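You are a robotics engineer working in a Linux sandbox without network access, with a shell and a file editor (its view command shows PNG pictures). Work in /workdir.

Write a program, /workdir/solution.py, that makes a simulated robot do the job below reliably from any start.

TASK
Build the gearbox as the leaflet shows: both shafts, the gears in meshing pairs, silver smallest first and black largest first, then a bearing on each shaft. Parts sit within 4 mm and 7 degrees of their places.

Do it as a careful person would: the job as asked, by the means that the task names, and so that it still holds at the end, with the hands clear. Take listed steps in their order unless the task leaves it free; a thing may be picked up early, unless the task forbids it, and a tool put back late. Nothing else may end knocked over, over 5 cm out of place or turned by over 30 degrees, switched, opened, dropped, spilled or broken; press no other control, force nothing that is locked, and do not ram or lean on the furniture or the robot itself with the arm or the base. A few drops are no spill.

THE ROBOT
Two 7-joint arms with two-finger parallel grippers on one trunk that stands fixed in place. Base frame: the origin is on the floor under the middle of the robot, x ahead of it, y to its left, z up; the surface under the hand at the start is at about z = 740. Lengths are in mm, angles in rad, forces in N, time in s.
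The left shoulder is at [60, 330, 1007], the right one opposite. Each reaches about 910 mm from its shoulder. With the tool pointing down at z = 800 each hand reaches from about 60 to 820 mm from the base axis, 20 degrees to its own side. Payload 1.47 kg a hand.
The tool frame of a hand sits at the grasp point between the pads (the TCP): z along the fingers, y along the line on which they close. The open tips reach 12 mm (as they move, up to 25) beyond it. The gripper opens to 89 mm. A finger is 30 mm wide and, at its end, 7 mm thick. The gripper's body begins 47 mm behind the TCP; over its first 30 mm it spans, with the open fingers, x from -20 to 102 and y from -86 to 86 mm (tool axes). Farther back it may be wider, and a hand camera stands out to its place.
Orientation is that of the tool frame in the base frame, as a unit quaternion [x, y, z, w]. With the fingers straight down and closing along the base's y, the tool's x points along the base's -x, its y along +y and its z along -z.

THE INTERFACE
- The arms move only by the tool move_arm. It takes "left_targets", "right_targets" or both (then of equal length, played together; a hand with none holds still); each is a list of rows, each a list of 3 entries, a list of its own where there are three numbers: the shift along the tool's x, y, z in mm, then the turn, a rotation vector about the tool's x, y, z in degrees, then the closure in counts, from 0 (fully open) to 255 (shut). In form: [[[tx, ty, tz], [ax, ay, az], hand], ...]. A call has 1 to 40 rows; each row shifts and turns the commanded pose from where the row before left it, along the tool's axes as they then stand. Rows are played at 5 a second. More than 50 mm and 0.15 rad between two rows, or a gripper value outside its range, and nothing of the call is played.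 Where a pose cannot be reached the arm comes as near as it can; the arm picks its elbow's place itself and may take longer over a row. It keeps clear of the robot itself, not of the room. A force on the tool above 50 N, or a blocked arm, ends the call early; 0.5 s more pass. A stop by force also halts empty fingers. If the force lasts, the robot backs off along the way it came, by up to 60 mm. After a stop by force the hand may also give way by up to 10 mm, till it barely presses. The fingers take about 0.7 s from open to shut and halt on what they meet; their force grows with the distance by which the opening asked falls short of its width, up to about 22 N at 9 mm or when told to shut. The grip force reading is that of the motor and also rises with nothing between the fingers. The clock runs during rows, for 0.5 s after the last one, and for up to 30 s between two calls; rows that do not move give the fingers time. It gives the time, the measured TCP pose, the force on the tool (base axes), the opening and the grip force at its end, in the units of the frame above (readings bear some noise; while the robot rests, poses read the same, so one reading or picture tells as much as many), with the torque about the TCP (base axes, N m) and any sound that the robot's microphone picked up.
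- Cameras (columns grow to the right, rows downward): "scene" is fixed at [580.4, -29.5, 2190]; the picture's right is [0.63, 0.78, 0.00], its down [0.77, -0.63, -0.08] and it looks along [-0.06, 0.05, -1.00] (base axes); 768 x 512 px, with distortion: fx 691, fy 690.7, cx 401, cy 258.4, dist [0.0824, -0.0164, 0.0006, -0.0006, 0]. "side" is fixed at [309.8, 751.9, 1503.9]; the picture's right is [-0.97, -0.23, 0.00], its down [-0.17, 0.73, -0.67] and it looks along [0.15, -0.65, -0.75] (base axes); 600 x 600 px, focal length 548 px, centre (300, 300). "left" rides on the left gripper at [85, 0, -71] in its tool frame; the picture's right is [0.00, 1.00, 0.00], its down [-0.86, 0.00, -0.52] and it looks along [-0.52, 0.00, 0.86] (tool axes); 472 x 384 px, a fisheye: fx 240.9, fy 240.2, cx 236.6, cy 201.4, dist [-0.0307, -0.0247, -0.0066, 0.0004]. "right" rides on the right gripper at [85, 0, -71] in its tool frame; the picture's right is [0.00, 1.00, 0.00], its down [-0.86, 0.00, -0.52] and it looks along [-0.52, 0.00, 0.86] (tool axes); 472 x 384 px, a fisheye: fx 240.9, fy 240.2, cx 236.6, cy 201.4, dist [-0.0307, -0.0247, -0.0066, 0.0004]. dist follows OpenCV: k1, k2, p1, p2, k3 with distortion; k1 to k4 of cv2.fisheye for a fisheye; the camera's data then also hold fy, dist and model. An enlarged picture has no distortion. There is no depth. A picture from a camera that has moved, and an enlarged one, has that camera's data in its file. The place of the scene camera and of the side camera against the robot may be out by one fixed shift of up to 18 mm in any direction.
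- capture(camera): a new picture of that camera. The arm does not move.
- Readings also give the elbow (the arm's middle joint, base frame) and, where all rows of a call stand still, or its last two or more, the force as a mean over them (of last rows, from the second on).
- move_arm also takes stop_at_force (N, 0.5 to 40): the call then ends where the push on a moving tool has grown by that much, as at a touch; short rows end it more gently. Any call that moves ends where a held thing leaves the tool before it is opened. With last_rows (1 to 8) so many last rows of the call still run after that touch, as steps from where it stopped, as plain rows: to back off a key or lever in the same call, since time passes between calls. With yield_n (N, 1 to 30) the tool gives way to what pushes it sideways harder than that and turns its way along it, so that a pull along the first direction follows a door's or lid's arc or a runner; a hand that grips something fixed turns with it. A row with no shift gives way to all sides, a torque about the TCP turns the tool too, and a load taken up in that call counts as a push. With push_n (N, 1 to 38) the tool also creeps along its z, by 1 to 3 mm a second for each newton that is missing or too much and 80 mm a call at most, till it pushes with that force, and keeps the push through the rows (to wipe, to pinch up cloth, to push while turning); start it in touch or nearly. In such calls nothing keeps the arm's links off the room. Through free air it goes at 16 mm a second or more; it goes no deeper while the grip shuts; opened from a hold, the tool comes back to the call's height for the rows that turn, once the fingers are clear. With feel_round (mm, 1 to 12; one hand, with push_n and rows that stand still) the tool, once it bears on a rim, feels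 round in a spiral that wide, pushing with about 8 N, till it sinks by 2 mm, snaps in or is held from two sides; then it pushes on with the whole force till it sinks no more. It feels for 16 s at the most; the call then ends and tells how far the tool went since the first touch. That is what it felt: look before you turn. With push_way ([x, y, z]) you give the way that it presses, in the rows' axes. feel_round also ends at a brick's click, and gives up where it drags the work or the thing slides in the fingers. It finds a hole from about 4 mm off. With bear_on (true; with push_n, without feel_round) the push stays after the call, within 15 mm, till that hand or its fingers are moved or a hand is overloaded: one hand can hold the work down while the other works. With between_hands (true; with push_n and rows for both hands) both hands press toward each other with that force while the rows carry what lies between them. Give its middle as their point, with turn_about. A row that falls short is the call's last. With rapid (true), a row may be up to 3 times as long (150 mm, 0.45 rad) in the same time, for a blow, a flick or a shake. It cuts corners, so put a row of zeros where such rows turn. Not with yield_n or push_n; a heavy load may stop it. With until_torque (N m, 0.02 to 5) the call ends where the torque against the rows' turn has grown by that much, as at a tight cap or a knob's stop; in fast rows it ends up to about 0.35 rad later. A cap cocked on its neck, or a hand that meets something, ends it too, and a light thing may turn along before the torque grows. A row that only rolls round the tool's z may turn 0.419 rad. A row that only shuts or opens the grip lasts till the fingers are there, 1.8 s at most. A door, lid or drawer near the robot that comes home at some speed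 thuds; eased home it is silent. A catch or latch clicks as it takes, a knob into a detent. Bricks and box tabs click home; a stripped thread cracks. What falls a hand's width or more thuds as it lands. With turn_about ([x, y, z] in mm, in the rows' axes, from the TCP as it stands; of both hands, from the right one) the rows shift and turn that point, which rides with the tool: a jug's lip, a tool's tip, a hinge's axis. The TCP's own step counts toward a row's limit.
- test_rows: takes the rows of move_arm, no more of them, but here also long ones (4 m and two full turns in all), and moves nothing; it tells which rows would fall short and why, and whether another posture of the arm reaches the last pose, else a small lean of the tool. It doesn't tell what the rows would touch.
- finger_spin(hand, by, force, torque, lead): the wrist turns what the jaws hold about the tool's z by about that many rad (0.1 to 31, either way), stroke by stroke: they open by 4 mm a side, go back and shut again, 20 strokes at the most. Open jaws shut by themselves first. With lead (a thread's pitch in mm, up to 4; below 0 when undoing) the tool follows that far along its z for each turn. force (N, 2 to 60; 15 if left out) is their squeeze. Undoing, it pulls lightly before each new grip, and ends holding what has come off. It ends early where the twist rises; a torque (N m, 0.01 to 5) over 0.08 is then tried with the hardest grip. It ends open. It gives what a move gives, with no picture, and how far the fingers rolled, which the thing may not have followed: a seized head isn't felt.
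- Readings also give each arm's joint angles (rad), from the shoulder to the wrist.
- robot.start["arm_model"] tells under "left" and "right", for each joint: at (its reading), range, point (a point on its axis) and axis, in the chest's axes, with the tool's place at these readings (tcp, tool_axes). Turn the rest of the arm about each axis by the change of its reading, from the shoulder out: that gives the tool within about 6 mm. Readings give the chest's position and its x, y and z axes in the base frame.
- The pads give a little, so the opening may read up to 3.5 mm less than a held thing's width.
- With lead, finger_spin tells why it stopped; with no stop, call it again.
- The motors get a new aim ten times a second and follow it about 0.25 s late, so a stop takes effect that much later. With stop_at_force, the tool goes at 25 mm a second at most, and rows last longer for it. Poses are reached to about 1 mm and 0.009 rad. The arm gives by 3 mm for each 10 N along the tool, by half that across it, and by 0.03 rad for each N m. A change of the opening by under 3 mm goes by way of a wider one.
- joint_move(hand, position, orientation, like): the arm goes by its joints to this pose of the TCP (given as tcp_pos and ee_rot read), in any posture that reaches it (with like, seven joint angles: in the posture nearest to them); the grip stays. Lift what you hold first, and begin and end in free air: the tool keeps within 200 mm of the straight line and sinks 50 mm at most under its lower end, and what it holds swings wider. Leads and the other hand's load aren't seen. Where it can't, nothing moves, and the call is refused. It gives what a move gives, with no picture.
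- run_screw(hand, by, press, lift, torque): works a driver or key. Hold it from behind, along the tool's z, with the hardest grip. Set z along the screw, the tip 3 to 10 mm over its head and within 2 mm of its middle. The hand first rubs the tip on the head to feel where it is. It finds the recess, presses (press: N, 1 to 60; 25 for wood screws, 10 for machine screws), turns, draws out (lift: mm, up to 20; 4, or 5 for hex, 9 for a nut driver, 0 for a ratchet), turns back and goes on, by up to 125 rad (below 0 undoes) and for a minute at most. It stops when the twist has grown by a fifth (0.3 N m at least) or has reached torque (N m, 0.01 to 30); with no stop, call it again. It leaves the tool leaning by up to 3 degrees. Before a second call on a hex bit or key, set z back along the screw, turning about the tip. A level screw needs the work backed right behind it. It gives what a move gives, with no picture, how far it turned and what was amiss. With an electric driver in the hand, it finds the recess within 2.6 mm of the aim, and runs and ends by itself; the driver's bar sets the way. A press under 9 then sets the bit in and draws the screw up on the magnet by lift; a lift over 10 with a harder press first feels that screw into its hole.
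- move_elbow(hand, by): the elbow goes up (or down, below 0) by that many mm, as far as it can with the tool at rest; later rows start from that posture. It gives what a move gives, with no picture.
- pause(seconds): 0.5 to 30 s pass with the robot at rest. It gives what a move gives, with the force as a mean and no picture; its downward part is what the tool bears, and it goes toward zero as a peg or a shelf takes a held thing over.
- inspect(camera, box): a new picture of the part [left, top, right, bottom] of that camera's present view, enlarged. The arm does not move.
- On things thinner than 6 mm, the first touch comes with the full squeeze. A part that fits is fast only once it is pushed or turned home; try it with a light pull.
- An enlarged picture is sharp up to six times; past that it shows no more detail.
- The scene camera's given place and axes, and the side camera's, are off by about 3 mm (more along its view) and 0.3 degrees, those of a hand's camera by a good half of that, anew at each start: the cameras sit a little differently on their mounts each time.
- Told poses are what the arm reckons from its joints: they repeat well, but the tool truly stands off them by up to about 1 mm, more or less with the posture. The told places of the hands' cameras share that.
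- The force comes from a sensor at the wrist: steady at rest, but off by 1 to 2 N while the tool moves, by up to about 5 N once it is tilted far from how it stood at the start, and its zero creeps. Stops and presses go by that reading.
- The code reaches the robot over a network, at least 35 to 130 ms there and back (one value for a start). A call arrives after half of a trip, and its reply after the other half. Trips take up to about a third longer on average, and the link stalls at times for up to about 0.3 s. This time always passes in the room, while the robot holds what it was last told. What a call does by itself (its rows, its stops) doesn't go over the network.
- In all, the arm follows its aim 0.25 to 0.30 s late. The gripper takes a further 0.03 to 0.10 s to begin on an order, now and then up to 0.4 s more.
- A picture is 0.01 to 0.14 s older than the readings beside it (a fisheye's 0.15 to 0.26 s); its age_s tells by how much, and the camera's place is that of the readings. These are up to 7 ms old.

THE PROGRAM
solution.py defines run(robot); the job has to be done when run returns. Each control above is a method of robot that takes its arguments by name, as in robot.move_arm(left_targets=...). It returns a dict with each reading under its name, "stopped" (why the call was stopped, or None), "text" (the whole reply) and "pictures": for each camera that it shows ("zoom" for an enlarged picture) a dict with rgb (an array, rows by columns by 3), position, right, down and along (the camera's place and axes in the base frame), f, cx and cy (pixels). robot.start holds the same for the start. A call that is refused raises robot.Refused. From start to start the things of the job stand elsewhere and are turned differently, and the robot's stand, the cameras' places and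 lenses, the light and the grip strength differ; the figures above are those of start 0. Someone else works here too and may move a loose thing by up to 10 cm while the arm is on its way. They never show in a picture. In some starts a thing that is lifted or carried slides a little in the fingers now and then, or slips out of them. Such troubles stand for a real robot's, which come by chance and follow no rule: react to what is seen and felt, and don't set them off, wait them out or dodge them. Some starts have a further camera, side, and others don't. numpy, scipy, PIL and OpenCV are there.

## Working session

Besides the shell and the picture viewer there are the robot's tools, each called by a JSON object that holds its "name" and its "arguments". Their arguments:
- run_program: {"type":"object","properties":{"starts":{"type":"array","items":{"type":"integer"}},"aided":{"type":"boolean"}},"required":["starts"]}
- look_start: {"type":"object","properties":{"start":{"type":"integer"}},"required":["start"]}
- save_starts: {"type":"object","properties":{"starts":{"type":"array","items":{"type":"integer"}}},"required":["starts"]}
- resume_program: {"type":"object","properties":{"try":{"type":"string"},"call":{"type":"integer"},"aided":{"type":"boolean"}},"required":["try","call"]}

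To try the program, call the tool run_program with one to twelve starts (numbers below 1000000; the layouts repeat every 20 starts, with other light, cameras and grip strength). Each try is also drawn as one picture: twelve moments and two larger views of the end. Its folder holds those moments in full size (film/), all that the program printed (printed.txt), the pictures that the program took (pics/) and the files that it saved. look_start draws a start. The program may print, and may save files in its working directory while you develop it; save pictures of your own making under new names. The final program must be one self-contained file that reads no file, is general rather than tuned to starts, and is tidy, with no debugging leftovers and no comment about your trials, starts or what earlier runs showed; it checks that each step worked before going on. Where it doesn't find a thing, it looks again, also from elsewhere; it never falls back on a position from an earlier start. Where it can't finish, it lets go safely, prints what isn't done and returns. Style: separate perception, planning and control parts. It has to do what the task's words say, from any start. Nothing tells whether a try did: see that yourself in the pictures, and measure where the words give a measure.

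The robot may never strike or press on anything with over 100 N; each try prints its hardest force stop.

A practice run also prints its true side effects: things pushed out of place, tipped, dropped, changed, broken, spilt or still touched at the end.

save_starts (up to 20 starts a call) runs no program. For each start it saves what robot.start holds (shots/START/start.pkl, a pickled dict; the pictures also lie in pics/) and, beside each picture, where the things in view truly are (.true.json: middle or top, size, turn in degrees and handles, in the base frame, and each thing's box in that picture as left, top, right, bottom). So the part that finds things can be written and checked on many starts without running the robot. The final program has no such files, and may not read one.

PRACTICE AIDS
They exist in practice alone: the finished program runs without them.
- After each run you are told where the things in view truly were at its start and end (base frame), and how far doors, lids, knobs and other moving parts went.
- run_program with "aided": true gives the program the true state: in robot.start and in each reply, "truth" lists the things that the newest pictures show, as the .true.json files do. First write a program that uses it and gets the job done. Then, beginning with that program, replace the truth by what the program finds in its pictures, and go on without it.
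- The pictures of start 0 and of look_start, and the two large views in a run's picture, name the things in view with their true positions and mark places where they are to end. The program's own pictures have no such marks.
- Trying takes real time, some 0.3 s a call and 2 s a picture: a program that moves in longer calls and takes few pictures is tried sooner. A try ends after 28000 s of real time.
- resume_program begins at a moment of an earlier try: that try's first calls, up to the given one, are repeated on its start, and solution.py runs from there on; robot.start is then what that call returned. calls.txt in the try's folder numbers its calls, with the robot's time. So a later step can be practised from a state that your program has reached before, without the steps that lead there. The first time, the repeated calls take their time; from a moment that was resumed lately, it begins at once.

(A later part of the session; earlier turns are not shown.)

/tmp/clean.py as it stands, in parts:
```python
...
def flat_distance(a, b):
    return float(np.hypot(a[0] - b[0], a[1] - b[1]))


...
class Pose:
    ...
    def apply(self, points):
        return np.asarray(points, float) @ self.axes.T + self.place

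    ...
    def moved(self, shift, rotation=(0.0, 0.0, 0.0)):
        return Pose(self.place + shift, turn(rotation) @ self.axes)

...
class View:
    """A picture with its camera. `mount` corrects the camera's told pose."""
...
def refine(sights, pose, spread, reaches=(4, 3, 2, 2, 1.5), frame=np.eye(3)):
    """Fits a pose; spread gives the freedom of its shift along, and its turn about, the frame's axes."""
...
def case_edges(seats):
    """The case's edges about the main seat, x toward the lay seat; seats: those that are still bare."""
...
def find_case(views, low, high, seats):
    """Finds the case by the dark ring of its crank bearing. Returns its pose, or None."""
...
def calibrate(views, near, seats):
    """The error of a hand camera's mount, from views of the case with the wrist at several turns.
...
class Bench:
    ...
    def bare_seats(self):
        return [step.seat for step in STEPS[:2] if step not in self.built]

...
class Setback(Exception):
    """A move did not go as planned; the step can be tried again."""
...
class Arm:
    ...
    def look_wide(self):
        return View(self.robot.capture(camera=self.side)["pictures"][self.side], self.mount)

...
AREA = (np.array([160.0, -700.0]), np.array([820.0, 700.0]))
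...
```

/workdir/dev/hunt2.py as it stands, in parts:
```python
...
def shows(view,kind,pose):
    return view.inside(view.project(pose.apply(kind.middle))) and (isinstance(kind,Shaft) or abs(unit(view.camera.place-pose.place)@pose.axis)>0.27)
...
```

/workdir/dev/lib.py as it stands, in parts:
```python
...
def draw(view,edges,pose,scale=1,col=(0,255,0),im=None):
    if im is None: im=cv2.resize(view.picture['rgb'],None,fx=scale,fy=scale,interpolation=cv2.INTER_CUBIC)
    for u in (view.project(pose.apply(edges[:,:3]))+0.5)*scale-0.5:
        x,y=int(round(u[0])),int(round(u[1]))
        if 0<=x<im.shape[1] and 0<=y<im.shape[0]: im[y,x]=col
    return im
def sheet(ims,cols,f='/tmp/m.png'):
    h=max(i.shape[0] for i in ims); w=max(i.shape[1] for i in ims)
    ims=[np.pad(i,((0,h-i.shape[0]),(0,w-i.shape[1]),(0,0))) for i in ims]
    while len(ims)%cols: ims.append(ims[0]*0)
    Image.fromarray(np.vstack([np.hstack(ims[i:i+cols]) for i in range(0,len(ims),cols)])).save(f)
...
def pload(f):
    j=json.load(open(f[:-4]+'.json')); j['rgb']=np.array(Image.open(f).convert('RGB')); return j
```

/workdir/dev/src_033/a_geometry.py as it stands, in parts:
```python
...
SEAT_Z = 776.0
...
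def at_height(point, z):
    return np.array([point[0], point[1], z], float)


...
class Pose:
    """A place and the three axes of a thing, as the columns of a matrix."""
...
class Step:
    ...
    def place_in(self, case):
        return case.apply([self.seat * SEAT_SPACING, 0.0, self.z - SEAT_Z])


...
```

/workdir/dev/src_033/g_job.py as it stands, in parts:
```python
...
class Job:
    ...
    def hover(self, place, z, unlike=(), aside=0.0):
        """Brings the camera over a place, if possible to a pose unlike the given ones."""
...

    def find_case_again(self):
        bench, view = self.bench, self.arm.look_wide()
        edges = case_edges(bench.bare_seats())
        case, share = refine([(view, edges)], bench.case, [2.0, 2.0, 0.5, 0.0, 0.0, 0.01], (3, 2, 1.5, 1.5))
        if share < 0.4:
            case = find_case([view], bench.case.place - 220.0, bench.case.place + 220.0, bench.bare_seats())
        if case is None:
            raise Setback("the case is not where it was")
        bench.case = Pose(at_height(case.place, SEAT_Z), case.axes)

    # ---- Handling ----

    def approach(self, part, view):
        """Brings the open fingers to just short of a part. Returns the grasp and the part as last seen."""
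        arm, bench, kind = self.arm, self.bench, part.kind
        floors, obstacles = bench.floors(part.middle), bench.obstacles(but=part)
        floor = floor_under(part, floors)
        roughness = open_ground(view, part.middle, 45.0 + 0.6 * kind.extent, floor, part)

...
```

View /tmp/m.png

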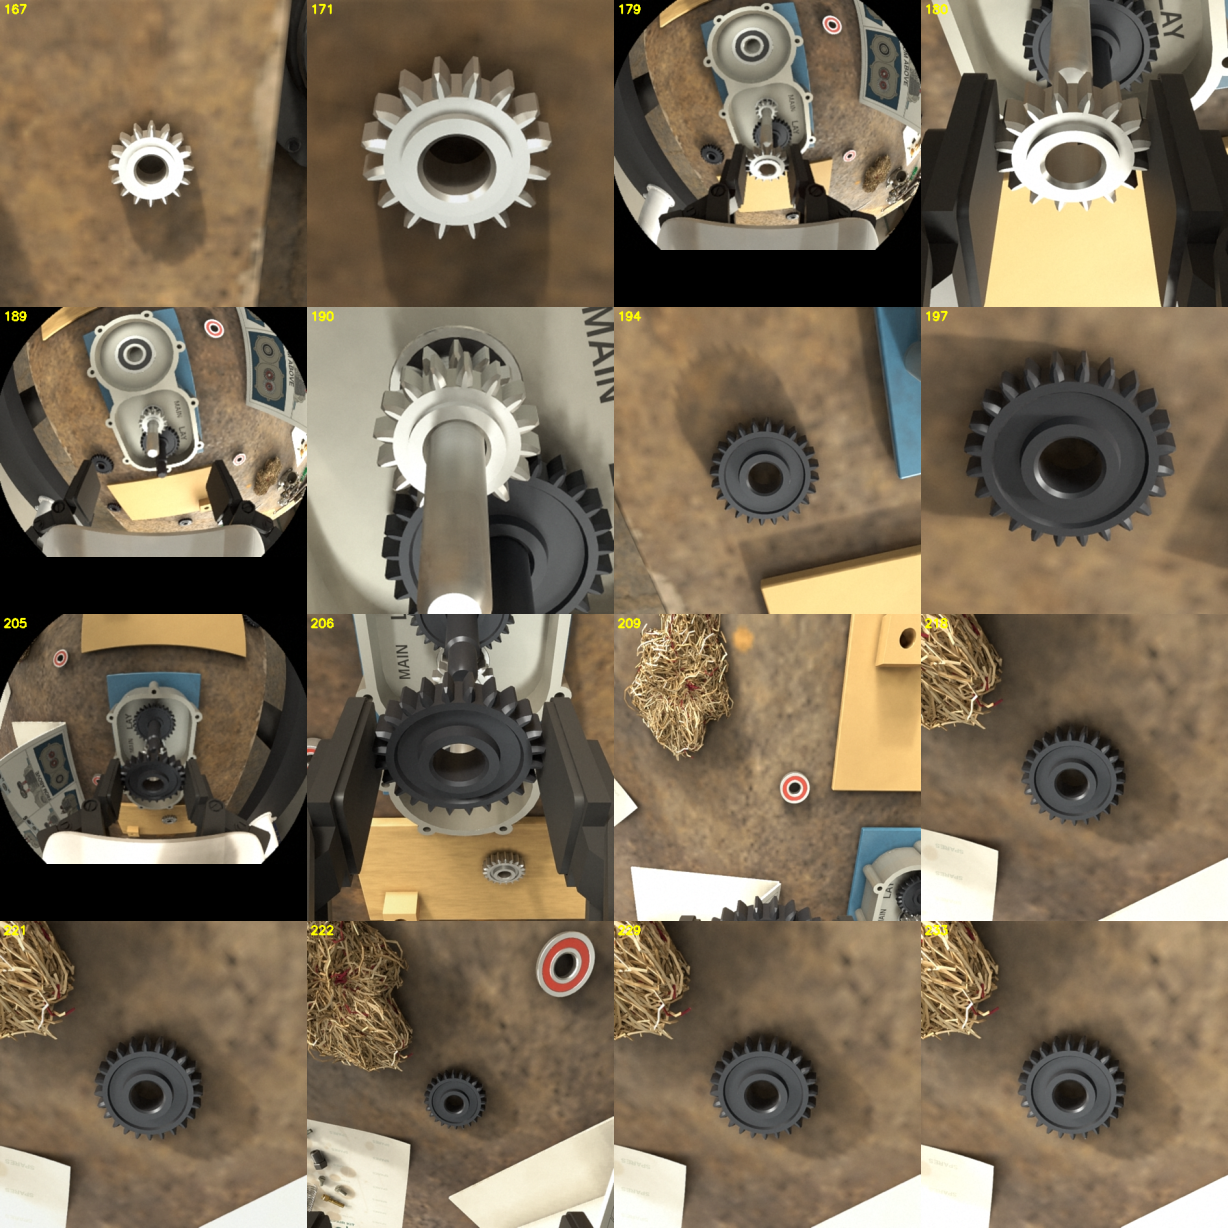

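```bash
cd /workdir && cat src/c_case.py; cat dev/lib.py
```

```text
class Map:
    """Pictures laid flat on the plane at height z; where they overlap, the later one counts."""

    def __init__(self, views, low, high, z, step=1.0):
        self.views, self.step = views, step
        xs, ys = np.arange(low[0], high[0], step), np.arange(low[1], high[1], step)
        self.points = np.stack(np.broadcast_arrays(xs[:, None], ys[None, :], z), -1).astype(np.float32)
        self.source = np.full(self.points.shape[:2], -1)
        self.tones = np.zeros(self.points.shape, np.float32)
        depth = np.full(self.source.shape, -np.inf)
        for index, view in enumerate(views):
            pixels = view.project(self.points).astype(np.float32)
            room = np.minimum(pixels, view.size - 1 - pixels).min(-1)
            room = np.where(room > 1, np.minimum(room, 60) + view.focal[0] / 30, -np.inf)
            mask = room > depth
            self.tones[mask] = sample(view.tones, pixels[mask])
            self.source[mask], depth[mask] = index, room[mask]
        seen = self.source >= 0
        if seen.any():
            self.tones[~seen] = np.median(self.tones[seen], axis=0)

    def filtered(self, image, kernel):
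        return cv2.filter2D(image, -1, kernel.astype(np.float32), borderType=cv2.BORDER_REPLICATE)

    def offsets(self, radius):
        steps = np.arange(-round(radius / self.step), round(radius / self.step) + 1) * self.step
        return steps[None, :] + 1j * steps[:, None]

    def ring_mean(self, image, inner, outer):
        distance = np.abs(self.offsets(outer))
        kernel = (distance >= inner) & (distance <= outer)
        return self.filtered(image, kernel / kernel.sum())

    def rough(self):
        """1 where a sharp edge runs, 0 on plain wood or on the table."""
        blur = max(0.7, 0.7 / self.step)
        slope = np.sqrt(sum((part ** 2).sum(-1) for part in gradients(self.tones, blur)))
        return np.clip(slope / 0.05 - 1.0, 0.0, 1.0)

    def peaks(self, score, spacing, count, floor):
        """The cells of the best local maxima."""
        top = (score == maximum_filter(score, int(2 * spacing / self.step) + 1)) & (score > floor) & (self.source >= 0)
        return sorted(zip(*np.nonzero(top)), key=lambda cell: -score[cell])[:count]

    def view_at(self, cell):
        return self.views[self.source[cell]]


CRANK_CENTRE = (-87.6, 0.0)
BOLT_HOLES = [(85.6, 0.0)] + [(x, side * y) for side in (-1, 1)
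                              for x, y in ((-131.5, 27.95), (-83.65, 52.85), (-11.95, 54.8), (53.75, 54.8))]


def case_edges(seats):
    """The case's edges about the main seat, x toward the lay seat; seats: those that are still bare."""
    rim = RIM_Z - SEAT_Z
    edges = [circle(radius, 0.0, CRANK_CENTRE, spacing=2.5) for radius in (14.2, 21.45)]
    edges += [circle(radius, 0.0, (seat * SEAT_SPACING, 0.0), spacing=2.0) for seat in seats for radius in (8.8, 13.15)]
    for hole in BOLT_HOLES:
        outward = bearing_of(np.subtract(hole, CRANK_CENTRE if hole[0] < -50 else (np.clip(hole[0], -5, 47), 0.0)))
        edges += [circle(2.8, rim, hole, spacing=1.6), circle(7.0, rim, hole, outward - 1.3, outward + 1.3, 2.0)]
    edges += [line((-2.0, y, rim), (43.0, y, rim), 3.0) for y in (-54.8, -48.8, 48.8, 54.8)]
    return np.vstack(edges)


def find_case(views, low, high, seats):
    """Finds the case by the dark ring of its crank bearing. Returns its pose, or None."""
    chart = Map(views, low, high, SEAT_Z, 1.5)
    grey = chart.tones.mean(-1)
    rings = np.minimum(chart.ring_mean(grey, 10.5, 13.5), chart.ring_mean(grey, 22.5, 26.0))
    edges, best, best_share = case_edges(seats), None, 0.3
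    for cell in chart.peaks(rings - chart.ring_mean(grey, 15.5, 20.0), 15, 5, 0.1):
        point, view = chart.points[cell].astype(float), chart.view_at(cell)
        poses = [Pose(point - CRANK_CENTRE[0] * heading(yaw), yawed(yaw)) for yaw in np.radians(np.arange(0, 360, 1.5))]
        pose = best_of(match_edges(view, edges, poses, 1.2))[1]
        pose, share = refine([(view, edges)], pose, [3.0, 3.0, 5.0, 0.0, 0.0, 0.05])
        if share > best_share:
            best, best_share = pose, share
    return best


def calibrate(views, near, seats):
    """The error of a hand camera's mount, from views of the case with the wrist at several turns.

    Returns the mount's correction and the case's pose, or None if the views do not agree.
    """
    found = [(view, find_case([view], near - 150, near + 150, seats)) for view in views]
    found = [(view, pose) for view, pose in found if pose]
    if len(found) < 2:
        return None
    rows = np.vstack([np.hstack([view.camera.axes, -np.eye(3)[:, :2]]) for view, _ in found])
    rough = np.linalg.lstsq(rows, np.hstack([SEAT_Z * UP - pose.place for _, pose in found]), rcond=None)[0]
    case = Pose(at_height(rough[3:], SEAT_Z), found[0][1].axes)

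    def state(values, view):
        mount = Pose(rough[:3] + values[:3], turn(values[3:6]))
        return case.moved([values[6], values[7], 0.0], [0.0, 0.0, values[8]]), view.camera * mount

    sights = [(view, case_edges(seats)) for view, _ in found]
    values, share = fit_edges(sights, state, [2, 2, 2, 0.005, 0.005, 0.005, 2, 2, 0.02], (3, 2, 1.5, 1.5))
    mount = Pose(rough[:3] + values[:3], turn(values[3:6]))
    if share < 0.4 or np.linalg.norm(mount.place) > 10.0:
        return None
    return mount, state(values, found[0][0])[0]
import sys,pickle,glob,time,os,json
PIXEL=float(os.environ.get('PIXEL',0.5))
for _f in sorted(glob.glob('/workdir/src/[a-z]_*.py')): exec(compile(open(_f).read(),_f,'exec'))
from PIL import Image
np.set_printoptions(precision=2,suppress=True,linewidth=200)
def load(f): return pickle.load(open(f,'rb'))
def draw(view,edges,pose,scale=1,col=(0,255,0),im=None):
    if im is None: im=cv2.resize(view.picture['rgb'],None,fx=scale,fy=scale,interpolation=cv2.INTER_CUBIC)
    for u in (view.project(pose.apply(edges[:,:3]))+0.5)*scale-0.5:
        x,y=int(round(u[0])),int(round(u[1]))
        if 0<=x<im.shape[1] and 0<=y<im.shape[0]: im[y,x]=col
    return im
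def sheet(ims,cols,f='/tmp/m.png'):
    h=max(i.shape[0] for i in ims); w=max(i.shape[1] for i in ims)
    ims=[np.pad(i,((0,h-i.shape[0]),(0,w-i.shape[1]),(0,0))) for i in ims]
    while len(ims)%cols: ims.append(ims[0]*0)
    Image.fromarray(np.vstack([np.hstack(ims[i:i+cols]) for i in range(0,len(ims),cols)])).save(f)
def rect(view,pose,xs,ys,z):
    P=np.stack(np.broadcast_arrays(xs[None,:],ys[:,None],z),-1).astype(float)
    return sample(view.rgb,view.project(pose.apply(P)))
CAL=load('/workdir/dev/cal.pkl')
def hview(s,name):
    p=load(f'/workdir/runs/009_start{s}/{name}.pkl')
    d=[np.linalg.norm(np.array(p['position'])-p['last'][h+'_tcp_pos']) for h in('left','right')]
    h=('left','right')[int(np.argmin(d))]
    return View(p,Pose(*CAL[s,h]))
def hovers(word):
    for s in (2,6,8,11,14,19):
        for i,t in enumerate(load(f'/workdir/runs/009_start{s}/truth.pkl')):
            if word in t['name'] and 'board' not in t['name'] and 'leaflet' not in t['name'] and os.path.exists(f'/workdir/runs/009_start{s}/p{i}_hover.pkl'): yield s,i,t
def sviews(s):
    run=f'/workdir/runs/009_start{s}/'; T=load(run+'truth.pkl')
    sv=View(load(run+'scene.pkl')); tiles=[View(load(f)) for f in sorted(glob.glob(run+'tile*.pkl'))]
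    case=find_case([sv]+tiles,(200,-400),(750,400),(0,1))
    shift=np.array(T[0]['centre'])-case.apply([-22.3,0,-8])
    return [View(v.picture,Pose(v.camera.axes.T@shift)) for v in [sv]+tiles],T
def pload(f):
    j=json.load(open(f[:-4]+'.json')); j['rgb']=np.array(Image.open(f).convert('RGB')); return j
```

```bash
cd /workdir && cat src/b_view.py
```

```text
# =============================================================================
# Perception
# =============================================================================

class View:
    """A picture with its camera. `mount` corrects the camera's told pose."""

    def __init__(self, picture, mount=None):
        self.picture = picture
        told = Pose(np.array(picture["position"], float),
                    np.column_stack([picture["right"], picture["down"], picture["along"]]))
        self.camera = told * mount if mount else told
        self.rgb = np.ascontiguousarray(picture["rgb"], np.uint8)
        self.size = np.array(self.rgb.shape[1::-1])
        self.focal = np.array([picture["f"], picture.get("fy", picture["f"])])
        self.centre = np.array([picture["cx"], picture["cy"]]) - 0.5
        self.fields = {}

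    @cached_property
    def tones(self):
        return np.log(self.rgb + np.float32(25.0))

    @cached_property
    def light(self):
        return cv2.GaussianBlur((self.rgb / np.float32(255.0)) ** 2.2, (0, 0), 0.7)

    def project(self, points, camera=None):
        x, y, z = np.moveaxis((camera or self.camera).local(points), -1, 0)
        model, k = self.picture.get("model"), self.picture.get("dist")
        if model == "fisheye":
            radius = np.hypot(x, y) + 1e-9
            angle = np.minimum(np.arctan2(radius, z), 1.4)
            scale = angle * np.polyval([k[3], k[2], k[1], k[0], 1.0], angle ** 2) / radius
            x, y = x * scale, y * scale
        else:
            x, y = x / np.maximum(z, 1e-3), y / np.maximum(z, 1e-3)
            if k is not None:
                square = np.minimum(x * x + y * y, 1.5)
                scale = np.polyval([k[4], k[1], k[0], 1.0], square)
                x, y = (x * scale + 2 * k[2] * x * y + k[3] * (square + 2 * x * x),
                        y * scale + 2 * k[3] * x * y + k[2] * (square + 2 * y * y))
        return np.stack([x, y], -1) * self.focal + self.centre

    def inside(self, pixels, margin=2.0):
        return np.all((pixels >= margin) & (pixels <= self.size - 1 - margin), axis=-1)

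    def scale_at(self, point):
        """Pixels to the mm, across the line of sight."""
        across = unit(np.cross(point - self.camera.place, self.camera.axes[:, 1]))
        return float(np.linalg.norm(self.project(point + across) - self.project(point)))

    def slide(self, point, z):
        """The point at height z that is seen in the same direction."""
        ray = point - self.camera.place
        return self.camera.place + ray * (z - self.camera.place[2]) / ray[2]

    def edge_field(self, blur):
        blur = max(0.75, round(blur * 4) / 4)
        if blur not in self.fields:
            self.fields[blur] = edge_field(self.tones, blur)
        return self.fields[blur]


def gradients(tones, blur):
    smooth = cv2.GaussianBlur(tones, (0, 0), blur)
    return [cv2.Sobel(smooth, cv2.CV_32F, dx, 1 - dx, scale=blur / 8) for dx in (1, 0)]


def edge_field(tones, blur):
    """Twice the direction of the gradient, as a complex number: of length 1 on a clear edge, else near 0."""
    right, down = gradients(tones, blur)
    energy = (right ** 2 + down ** 2).sum(-1)
    return ((right + 1j * down) ** 2).sum(-1) / (energy + 4.0 * np.median(energy[::4, ::4]) + 3e-4)


def sample(image, pixels):
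    """The image's values at an array of pixel positions of any shape."""
    flat = pixels.reshape(-1, 2).astype(np.float32)
    padded = np.resize(flat, (-(-len(flat) // 1024), 1024, 2))
    values = cv2.remap(image, padded, None, cv2.INTER_LINEAR, borderMode=cv2.BORDER_REPLICATE)
    return values.reshape((-1,) + image.shape[2:])[:len(flat)].reshape(pixels.shape[:-1] + image.shape[2:])


def project_edges(view, edges, pose):
    """The pixels of edge samples, and the normals of the edges in the picture."""
    pixels = view.project(pose.apply(edges[:, :3]))
    along = unit(view.project(pose.apply(edges[:, :3] + 0.05 * edges[:, 3:])) - pixels + 1e-9)
    return pixels, along[:, ::-1] * [-1.0, 1.0]


def match_edges(view, edges, poses, blur, span=0.0):
    """Slides the edge samples, at each pose, up to span mm about in the picture.

    Returns for each pose how well they then lie on the picture's edges (1 at best), and the shifted pose.
    """
    scale = view.scale_at(poses[0].place)
    field = np.pad(view.edge_field(blur * scale), 1)
    stride = max(1, int(1.3 * blur * scale))
    steps = stride * np.arange(-round(span * scale / stride), round(span * scale / stride) + 1)
    shifts = np.stack(np.meshgrid(steps, steps), -1).reshape(-1, 2)
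    results = []
    for pose in poses:
        pixels, normals = project_edges(view, edges, pose)
        cells = np.clip(np.rint(pixels).astype(int) + 1 + shifts[:, None], 0, view.size + 1)
        scores = (field[cells[..., 1], cells[..., 0]] @ (normals @ [1, -1j]) ** 2).real / len(edges)
        results.append((float(scores.max()), shifts[scores.argmax()], pose))
    across = np.linalg.pinv((view.project(poses[0].place + np.eye(3)) - view.project(poses[0].place)).T)
    return [(score, Pose(pose.place + across @ shift, pose.axes)) for score, shift, pose in results]


def best_of(results):
    return max(results, key=lambda result: result[0])


def nearest_edges(view, pixels, normals, reach):
    """For each pixel, how far along its normal the best edge lies, and a weight for it."""
    steps = np.arange(-reach - 1.0, reach + 1.01, 0.5)
    profile = sample(view.light, pixels[:, None] + steps[:, None] * normals[:, None])
    level = profile.mean((1, 2)) + 0.01
    slope = np.linalg.norm(profile[:, 2:] - profile[:, :-2], axis=-1) / level[:, None]
    left, middle, right = slope[:, :-2], slope[:, 1:-1], slope[:, 2:]
    steps = steps[2:-2]
    peaks = np.where((middle >= left) & (middle > right), middle / (middle + 0.5), 0.0)
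    rows = np.arange(len(pixels))
    best = np.argmax(peaks * np.exp(-0.7 * (steps / reach) ** 2), axis=1)
    left, middle, right = left[rows, best], middle[rows, best], right[rows, best]
    between = np.clip(0.5 * (left - right) / np.minimum(left - 2 * middle + right, -1e-6), -0.5, 0.5)
    weights = np.clip(peaks[rows, best] * 4.0 - 0.3, 0.0, 1.0) * view.inside(pixels, reach + 2)
    return steps[best] + 0.5 * between, weights


def fit_edges(sights, state, spread, reaches):
    """Finds the parameters that lay the edge samples on the pictures' edges.

    sights: pairs of a view and its edge samples. state(parameters, view) gives the thing's pose and
    the camera's. spread: how far each parameter may plausibly be from zero. reaches: how far, in
    pixels, the edges are sought in each round. Returns the parameters and the share of samples that fit.
    """
    spread = np.asarray(spread, float)
    values = np.zeros(len(spread))

    def pixels_at(parameters):
        parts = []
        for view, edges in sights:
            pose, camera = state(parameters, view)
            parts.append(view.project(pose.apply(edges[:, :3]), camera))
        return np.vstack(parts)

    share = 0.0
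    for reach in reaches:
        pixels, normals, offsets, weights = pixels_at(values), [], [], []
        for (view, edges), own in zip(sights, np.split(pixels, np.cumsum([len(e) for _, e in sights]))):
            normals.append(project_edges(view, edges, state(values, view)[0])[1])
            offset, weight = nearest_edges(view, own, normals[-1], reach)
            offsets.append(offset)
            weights.append(weight)
        normals, offsets, weights = np.vstack(normals), np.hstack(offsets), np.hstack(weights)
        jacobian = np.column_stack([np.sum((pixels_at(values + step) - pixels) * normals, 1) / 1e-3
                                    for step in np.diag(spread * 1e-3)])
        step, trust = np.zeros(len(spread)), weights
        for _ in range(5):
            step = np.linalg.solve((jacobian.T * trust) @ jacobian + 3.0 * np.eye(len(spread)),
                                   (jacobian.T * trust) @ offsets - 3.0 * values / spread)
            misses = offsets - jacobian @ step
            trust = weights / (1.0 + (misses / (0.25 * reach)) ** 2) ** 2
        values = values + step * spread
        share = float(np.mean(weights * (np.abs(misses) < 0.8)))
    return values, share


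def refine(sights, pose, spread, reaches=(4, 3, 2, 2, 1.5), frame=np.eye(3)):
    """Fits a pose; spread gives the freedom of its shift along, and its turn about, the frame's axes."""
    def state(values, view):
        return pose.moved(frame @ values[:3], frame @ values[3:]), None

    values, share = fit_edges(sights, state, np.maximum(spread, 1e-6), reaches)
    return state(values, None)[0], share
```

```bash
cd /workdir && cat > /tmp/t1.py <<'E'
exec(open('/workdir/dev/lib.py').read())
R='/workdir/runs/034_start112/pics/'
rs=sorted(glob.glob(R+'*_right.png')); print([os.path.basename(f) for f in rs][:12])
near=np.array([510.,-60.])
views=[View(pload(f)) for f in rs[1:4]]
mount,case=calibrate(views,near,[1]); print(mount.place,case.place,np.degrees(case.yaw))
for f in rs[4:]:
    if int(os.path.basename(f)[:3])>260: break
    v=View(pload(f),mount); e=case_edges([])
    c,share=refine([(v,e)],case,[2.0, 2.0, 0.5, 0.0, 0.0, 0.01], (3, 2, 1.5, 1.5))
    c2=find_case([v],case.place-220,case.place+220,[])
    s2=refine([(v,e)],c2,[2.0, 2.0, 0.5, 0.0, 0.0, 0.01], (3, 2, 1.5, 1.5))[1] if c2 else None
    print(os.path.basename(f),c.place,round(share,2),c2 and (c2.place,round(np.degrees(c2.yaw))),s2)
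    if '205' in f:
        im=draw(v,e,c,2); 
        if c2: im=draw(v,e,c2,2,(255,0,0),im)
        sheet([im],1)
E
python3 /tmp/t1.py
```

```text
['000_right.png', '066_right.png', '069_right.png', '073_right.png', '089_right.png', '100_right.png', '152_right.png', '163_right.png', '179_right.png', '189_right.png', '205_right.png']
[0.15 0.64 0.11] [510.05 -81.98 776.  ] -90.1415190932052
089_right.png [510.73 -82.14 776.04] 0.59 (array([723.57, 126.96, 777.24]), 80) 0.3969053626060486
100_right.png [510.71 -82.31 775.96] 0.93 (array([510.73, -82.28, 775.9 ]), -90) 0.9319358468055725
152_right.png [510.46 -82.28 775.98] 0.66 (array([709.92, -46.26, 777.23]), -88) 0.3645901083946228
163_right.png [510.44 -82.21 776.01] 0.9 (array([510.44, -82.22, 776.03]), -90) 0.9004493355751038
179_right.png [509.96 -82.32 775.78] 0.9 (array([509.96, -82.35, 775.45]), -90) 0.8946553468704224
189_right.png [510.26 -82.58 775.71] 0.98 (array([510.23, -82.64, 775.37]), -90) 0.9843260049819946
205_right.png [510.62 -81.59 776.  ] 0.29 (array([709.52,   2.71, 776.18]), 73) 0.3182334899902344
```

View /tmp/m.png

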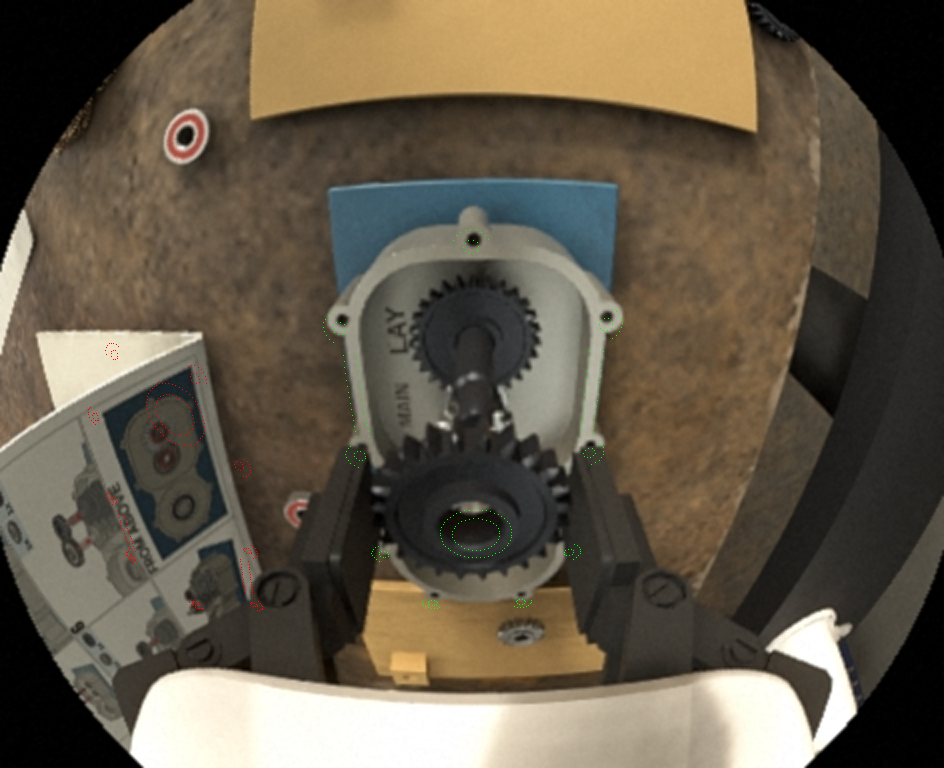

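```bash
cd /workdir && cat > /tmp/t2.py <<'E'
exec(open('/workdir/dev/lib.py').read())
from multiprocessing import Pool
SP=[2.0, 2.0, 0.5, 0.0, 0.0, 0.01]
def one(R):
    out=[R]
    sc=sorted(glob.glob(R+'/pics/*_scene.png'))[1]; n=int(os.path.basename(sc)[:3])
    views=[View(pload(sc))]+[View(pload(f)) for k in range(1,10) for f in glob.glob(R+f'/pics/{n+k:03d}_zoom.png')]
    c0=find_case(views,*AREA,[0,1])
    out.append('scene %.2f'%max(refine([(v,case_edges([0,1]))],c0,[3,3,5,0,0,0.05])[1] for v in views[1:]))
    for h in ('left','right'):
        rs=sorted(glob.glob(R+f'/pics/*_{h}.png'))
        r=calibrate([View(pload(f)) for f in rs[1:4]],c0.apply([-20,0,0])[:2],[1])
        if r is None: out.append(h+' none'); continue
        mount,case=r; s=[]
        for f in rs[4:]:
            v=View(pload(f),mount); e=case_edges([])
            c,share=refine([(v,e)],case,SP,(3,2,1.5,1.5))
            off=[refine([(v,e)],case.moved(d),SP,(3,2,1.5,1.5))[1] for d in ([30,0,0],[0,40,0],[-20,-20,0])]
            s.append('%.2f/%.2f'%(share,max(off))+('*%.1f'%flat_distance(c.place,case.place) if flat_distance(c.place,case.place)>1.2 else ''))
        out.append(h+' '+' '.join(s))
    return '\n  '.join(out)
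with Pool(4) as p:
    for o in p.imap(one,sorted(glob.glob('/workdir/runs/034_*')+glob.glob('/workdir/runs/030_*'))): print(o)
E
nproc; time python3 /tmp/t2.py
```

```text
2
/workdir/runs/030_start100
  scene 1.00
  left 0.95/0.16 1.00/0.14 0.96/0.13 0.96/0.16 0.89/0.19 0.96/0.19 0.62/0.24 0.92/0.24 0.91/0.19 0.97/0.18 0.92/0.18 0.96/0.19 0.71/0.24 0.94/0.25
  right 0.62/0.23 0.94/0.22 0.67/0.23 0.92/0.26 0.70/0.26 0.92/0.24 0.64/0.25 0.96/0.25 0.94/0.16 0.97/0.18
/workdir/runs/030_start101
  scene 1.00
  left 1.00/0.20 0.97/0.20 0.93/0.18 0.99/0.15 0.89/0.21 0.96/0.15
  right 0.61/0.22 0.89/0.20 0.64/0.20 0.90/0.20 0.69/0.19 0.90/0.20 0.98/0.23
/workdir/runs/030_start102
  scene 0.99
  left 0.95/0.18 0.99/0.21 0.98/0.21 0.92/0.18 0.96/0.19 0.89/0.21 0.96/0.23 0.91/0.21 0.98/0.23 0.92/0.29 0.96/0.22 0.73/0.29 0.95/0.28
  right 0.61/0.25 0.93/0.28 0.69/0.25 0.92/0.30 0.67/0.34 0.94/0.25 0.68/0.29 0.94/0.30 0.64/0.29 0.95/0.34 0.92/0.24 0.96/0.24
/workdir/runs/030_start103
  scene 0.97
  left 0.94/0.20 0.99/0.19 0.96/0.20 0.96/0.18 0.92/0.19 0.95/0.19 0.86/0.18 0.92/0.19
  right 0.61/0.21 0.88/0.18 0.69/0.17 0.92/0.16 0.64/0.19 0.90/0.20 0.90/0.19 0.99/0.18 0.60/0.20 0.92/0.20 0.59/0.18 0.92/0.22 0.90/0.17 0.99/0.18 0.66/0.24 0.93/0.25
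/workdir/runs/030_start104
  scene 0.98
  left 0.94/0.19 1.00/0.19 0.89/0.18*1.4 0.99/0.21*1.4 0.92/0.15*1.5 1.00/0.22*1.4
  right 0.66/0.27 0.94/0.25 0.91/0.22 0.99/0.21 0.73/0.28 0.94/0.26 0.91/0.23 0.61/0.26 0.90/0.21 0.90/0.19 0.95/0.20 0.68/0.25 0.95/0.27 0.73/0.25 0.96/0.26 0.93/0.20 0.99/0.26 0.74/0.26 0.93/0.26
/workdir/runs/030_start105
  scene 0.99
  left 0.96/0.20 0.99/0.20 0.89/0.20 0.98/0.22 0.89/0.19 0.98/0.21 0.65/0.21 0.91/0.21 0.91/0.23 1.00/0.20*1.7 0.93/0.19 0.98/0.22 0.66/0.23 0.92/0.24
  right 0.60/0.23 0.93/0.24 0.65/0.28 0.86/0.23 0.65/0.22 0.93/0.26 0.64/0.23 0.94/0.26 0.94/0.20 0.99/0.24
/workdir/runs/034_start106
  scene 0.99
  left 0.94/0.17 1.00/0.16 0.95/0.16 0.97/0.17 0.91/0.20 0.98/0.19 0.89/0.16 0.98/0.19 0.71/0.26 0.90/0.25
  right 0.59/0.28 0.90/0.22 0.94/0.20 0.96/0.22 0.68/0.23 0.90/0.24 0.62/0.24 0.89/0.26 0.64/0.27 0.91/0.26 0.63/0.26 0.91/0.26 0.89/0.19 0.97/0.19
/workdir/runs/034_start107
  scene 1.00
  left 0.96/0.20 1.00/0.20 0.92/0.20 0.97/0.20 0.90/0.17 0.97/0.20 0.93/0.21 0.97/0.21 0.91/0.20 0.98/0.20 0.68/0.25 0.93/0.19
  right 0.64/0.20 0.90/0.23 0.68/0.19 0.92/0.24 0.68/0.22 0.91/0.23 0.70/0.26 0.92/0.22 0.71/0.22 0.94/0.23 0.93/0.18 0.96/0.18
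/workdir/runs/034_start108
  scene 0.96
  left 0.94/0.15 1.00/0.17 0.91/0.18 0.99/0.18
  right 0.63/0.22 0.89/0.24 0.95/0.18 0.94/0.19 0.68/0.34 0.88/0.26 0.95/0.21 0.95/0.21 0.90/0.21 0.60/0.34 0.93/0.18 0.68/0.30 0.92/0.26 0.86/0.19 0.95/0.18 0.64/0.22 0.90/0.25 0.90/0.19 0.97/0.21 0.71/0.22 0.96/0.21
/workdir/runs/034_start110
  scene 1.00
  left 0.94/0.18 0.99/0.18 0.95/0.22 0.97/0.18 0.89/0.23 0.98/0.20 0.88/0.20 0.99/0.22 0.91/0.22 0.99/0.28
  right 0.55/0.16 0.88/0.22 0.69/0.19 0.89/0.21 0.57/0.23 0.90/0.24 0.67/0.20 0.92/0.22 0.65/0.21 0.93/0.26 0.91/0.23 0.98/0.29 0.71/0.24 0.96/0.24
/workdir/runs/034_start111
  scene 1.00
  left 0.80/0.22 1.00/0.17 1.00/0.17 0.93/0.21 0.96/0.23
  right 0.88/0.13 1.00/0.17 0.59/0.18 0.92/0.18 0.81/0.22 0.90/0.19 0.97/0.19 0.66/0.21 0.88/0.22 0.92/0.18 0.97/0.16 0.62/0.23 0.88/0.19 0.93/0.20 0.97/0.21 0.64/0.20 0.93/0.21 1.00/0.19 0.73/0.23 0.93/0.21
/workdir/runs/034_start112
  scene 0.99
  left 0.94/0.17 0.98/0.19 0.88/0.22 0.98/0.21
  right 0.60/0.26 0.93/0.24 0.66/0.28 0.90/0.26 0.90/0.21 0.98/0.21 0.29/0.24
real	0m21.133s
user	0m40.147s
sys	0m1.157s
```

```bash
cd /workdir && cat dev/ed.py && python3 - <<'E'
import re
p='src/c_case.py'; s=open(p).read()
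s=s.replace('''    edges, best, best_share = case_edges(seats), None, 0.3
''','''    edges, best, best_share = case_edges(seats), None, 0.6
''')
s=s.replace('''def calibrate(views, near, seats):''','''def follow_case(view, case, seats):
    """The case's pose, close to the one it had or else anywhere about it. None if too little of it shows."""
    pose, share = refine([(view, case_edges(seats))], case, [2.0, 2.0, 0.5, 0.0, 0.0, 0.01], (3, 2, 1.5, 1.5))
    if share < 0.45:
        pose = find_case([view], case.place - 220.0, case.place + 220.0, seats)
    return pose and Pose(at_height(pose.place, SEAT_Z), pose.axes)


def calibrate(views, near, seats):''')
open(p,'w').write(s)
p='src/g_job.py'; s=open(p).read()
a=s.index('    def find_case_again(self):'); b=s.index('    # ---- Handling ----')
s=s[:a]+'''    def find_case_again(self):
        """Measures where the case stands, from other sides if the hand or its load hides too much of it."""
        arm, bench, poses = self.arm, self.bench, []
        while len(poses) < 4:
            if poses:
                self.hover(self.step.place_in(bench.case), poses[0].place[2] + 10.0, poses)
            case = follow_case(arm.look_wide(), bench.case, bench.bare_seats())
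            if case:
                bench.case = case
                return
            poses.append(arm.aim)
        raise Setback("the case is not where it was")

'''+s[b:]
open(p,'w').write(s)
E
sed -i 's/c2=find_case(\[v\],case.place-220,case.place+220,\[\])/c2=follow_case(v,case,[])/' /tmp/t1.py; python3 /tmp/t1.py; cat src/a_geometry.py | sed -n 1,140p
```

```text
import re
def sub(f,a,b,n=1):
    p='/workdir/src/'+f; s=open(p).read()
    assert a in s, ('missing',f,a[:70])
    open(p,'w').write(s.replace(a,b) if n==0 else s.replace(a,b,n))
def block(f,start,end,new):
    p='/workdir/src/'+f; s=open(p).read()
    a=s.index(start); b=s.index(end,a+1) if end else len(s)
    open(p,'w').write(s[:a]+new+s[b:])
['000_right.png', '066_right.png', '069_right.png', '073_right.png', '089_right.png', '100_right.png', '152_right.png', '163_right.png', '179_right.png', '189_right.png', '205_right.png']
[0.15 0.64 0.11] [510.05 -81.98 776.  ] -90.1415190932052
089_right.png [510.73 -82.14 776.04] 0.59 (array([510.73, -82.14, 776.  ]), -90) 0.590392529964447
100_right.png [510.71 -82.31 775.96] 0.93 (array([510.71, -82.31, 776.  ]), -90) 0.9293386936187744
152_right.png [510.46 -82.28 775.98] 0.66 (array([510.46, -82.28, 776.  ]), -90) 0.656287431716919
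163_right.png [510.44 -82.21 776.01] 0.9 (array([510.44, -82.21, 776.  ]), -90) 0.9056872725486755
179_right.png [509.96 -82.32 775.78] 0.9 (array([509.96, -82.32, 776.  ]), -90) 0.8961766362190247
189_right.png [510.26 -82.58 775.71] 0.98 (array([510.26, -82.58, 776.  ]), -90) 0.9843260049819946
205_right.png [510.62 -81.59 776.  ] 0.29 None None
"""Builds the gearbox: two shafts, four meshing pairs of gears and two bearings.

Lengths are in mm, angles in rad, and places in the robot's base frame.
The file has four parts: the things, perception, planning and control.
"""
from contextlib import suppress
from dataclasses import dataclass, field, replace
from functools import cached_property
from itertools import compress

import cv2
import numpy as np
from scipy.ndimage import maximum_filter
from scipy.spatial.transform import Rotation

# =============================================================================
# The things
# =============================================================================

UP = np.array([0.0, 0.0, 1.0])
TABLE_Z = 740.0
BOARD_Z = 749.0
HOLDER_Z = 771.0
SEAT_Z = 776.0
RIM_Z = 796.0
STACK_BASE = 779.0
STACK_TOP = 864.0
SEAT_SPACING = 40.0
SHAFT_FOOT = 20.0
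SHAFT_CHAMFER = 3.0
COLLAR_THICKNESS = 3.0
COLLAR_RADIUS = 10.0
FACE_WIDTH = 10.0
LEAFLET_HALF_WIDTH = 210.0
LEAFLET_TOP = (151.0, 262.0)


def unit(vector):
    return vector / np.linalg.norm(vector, axis=-1, keepdims=True)


def wrap(angle):
    return (angle + np.pi) % (2 * np.pi) - np.pi


def turn(rotation_vector):
    return cv2.Rodrigues(np.asarray(rotation_vector, float))[0]


def yawed(angle):
    return turn([0.0, 0.0, angle])


def heading(angle):
    angle = np.asarray(angle, float)
    return np.stack([np.cos(angle), np.sin(angle), np.zeros_like(angle)], -1)


def bearing_of(vector):
    return float(np.arctan2(vector[1], vector[0]))


def at_height(point, z):
    return np.array([point[0], point[1], z], float)


def flat_distance(a, b):
    return float(np.hypot(a[0] - b[0], a[1] - b[1]))


@dataclass
class Pose:
    """A place and the three axes of a thing, as the columns of a matrix."""
    place: np.ndarray
    axes: np.ndarray = field(default_factory=lambda: np.eye(3))

    def apply(self, points):
        return np.asarray(points, float) @ self.axes.T + self.place

    def local(self, points):
        return (np.asarray(points, float) - self.place) @ self.axes

    def __mul__(self, other):
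        return Pose(self.apply(other.place), self.axes @ other.axes)

    def inverse(self):
        return Pose(-self.place @ self.axes, self.axes.T)

    def moved(self, shift, rotation=(0.0, 0.0, 0.0)):
        return Pose(self.place + shift, turn(rotation) @ self.axes)

    def swung(self, pivot, rotation):
        return Pose(pivot + turn(rotation) @ (self.place - pivot), turn(rotation) @ self.axes)

    @property
    def axis(self):
        return self.axes[:, 2]

    @property
    def tilt(self):
        return float(np.arccos(min(1.0, abs(self.axes[2, 2]))))

    @property
    def yaw(self):
        return bearing_of(self.axes[:, 0])


def rotation_vector(axes):
    return Rotation.from_matrix(axes).as_rotvec()


def mismatch(one, other):
    """How far two poses are apart, a turn counting as the shift that it gives 80 mm away."""
    return max(np.linalg.norm(one.place - other.place), 80.0 * np.linalg.norm(rotation_vector(one.axes.T @ other.axes)))


def rotation_between(start, end):
    """The shortest rotation, as a vector, that takes one direction to another."""
    across = np.cross(start, end)
    return across * np.arctan2(np.linalg.norm(across), start @ end) / (np.linalg.norm(across) + 1e-12)


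def grid(xs, ys, z, spacing):
    """Points that fill a level rectangle and its mirror image in y."""
    axes = [np.linspace(low, high, int(np.ceil((high - low) / spacing)) + 1) for low, high in (xs, ys)]
    points = np.array([(x, y, z) for x in axes[0] for y in axes[1]])
    return np.vstack([points, points[points[:, 1] != 0.0] * [1.0, -1.0, 1.0]])


def circle(radius, z, centre=(0.0, 0.0), start=0.0, end=2 * np.pi, spacing=1.2):
    """Edge samples along a circle: rows of a point and the edge's direction there."""
    count = max(8, int(radius * (end - start) / spacing))
    angles = start + (end - start) * (np.arange(count) + 0.5) / count
    return np.hstack([heading(angles) * radius + [centre[0], centre[1], z], heading(angles + np.pi / 2)])


def line(start, end, spacing=2.0):
    start, end = np.array(start, float), np.array(end, float)
    count = max(2, int(np.linalg.norm(end - start) / spacing))
    points = start + np.outer((np.arange(count) + 0.5) / count, end - start)
```

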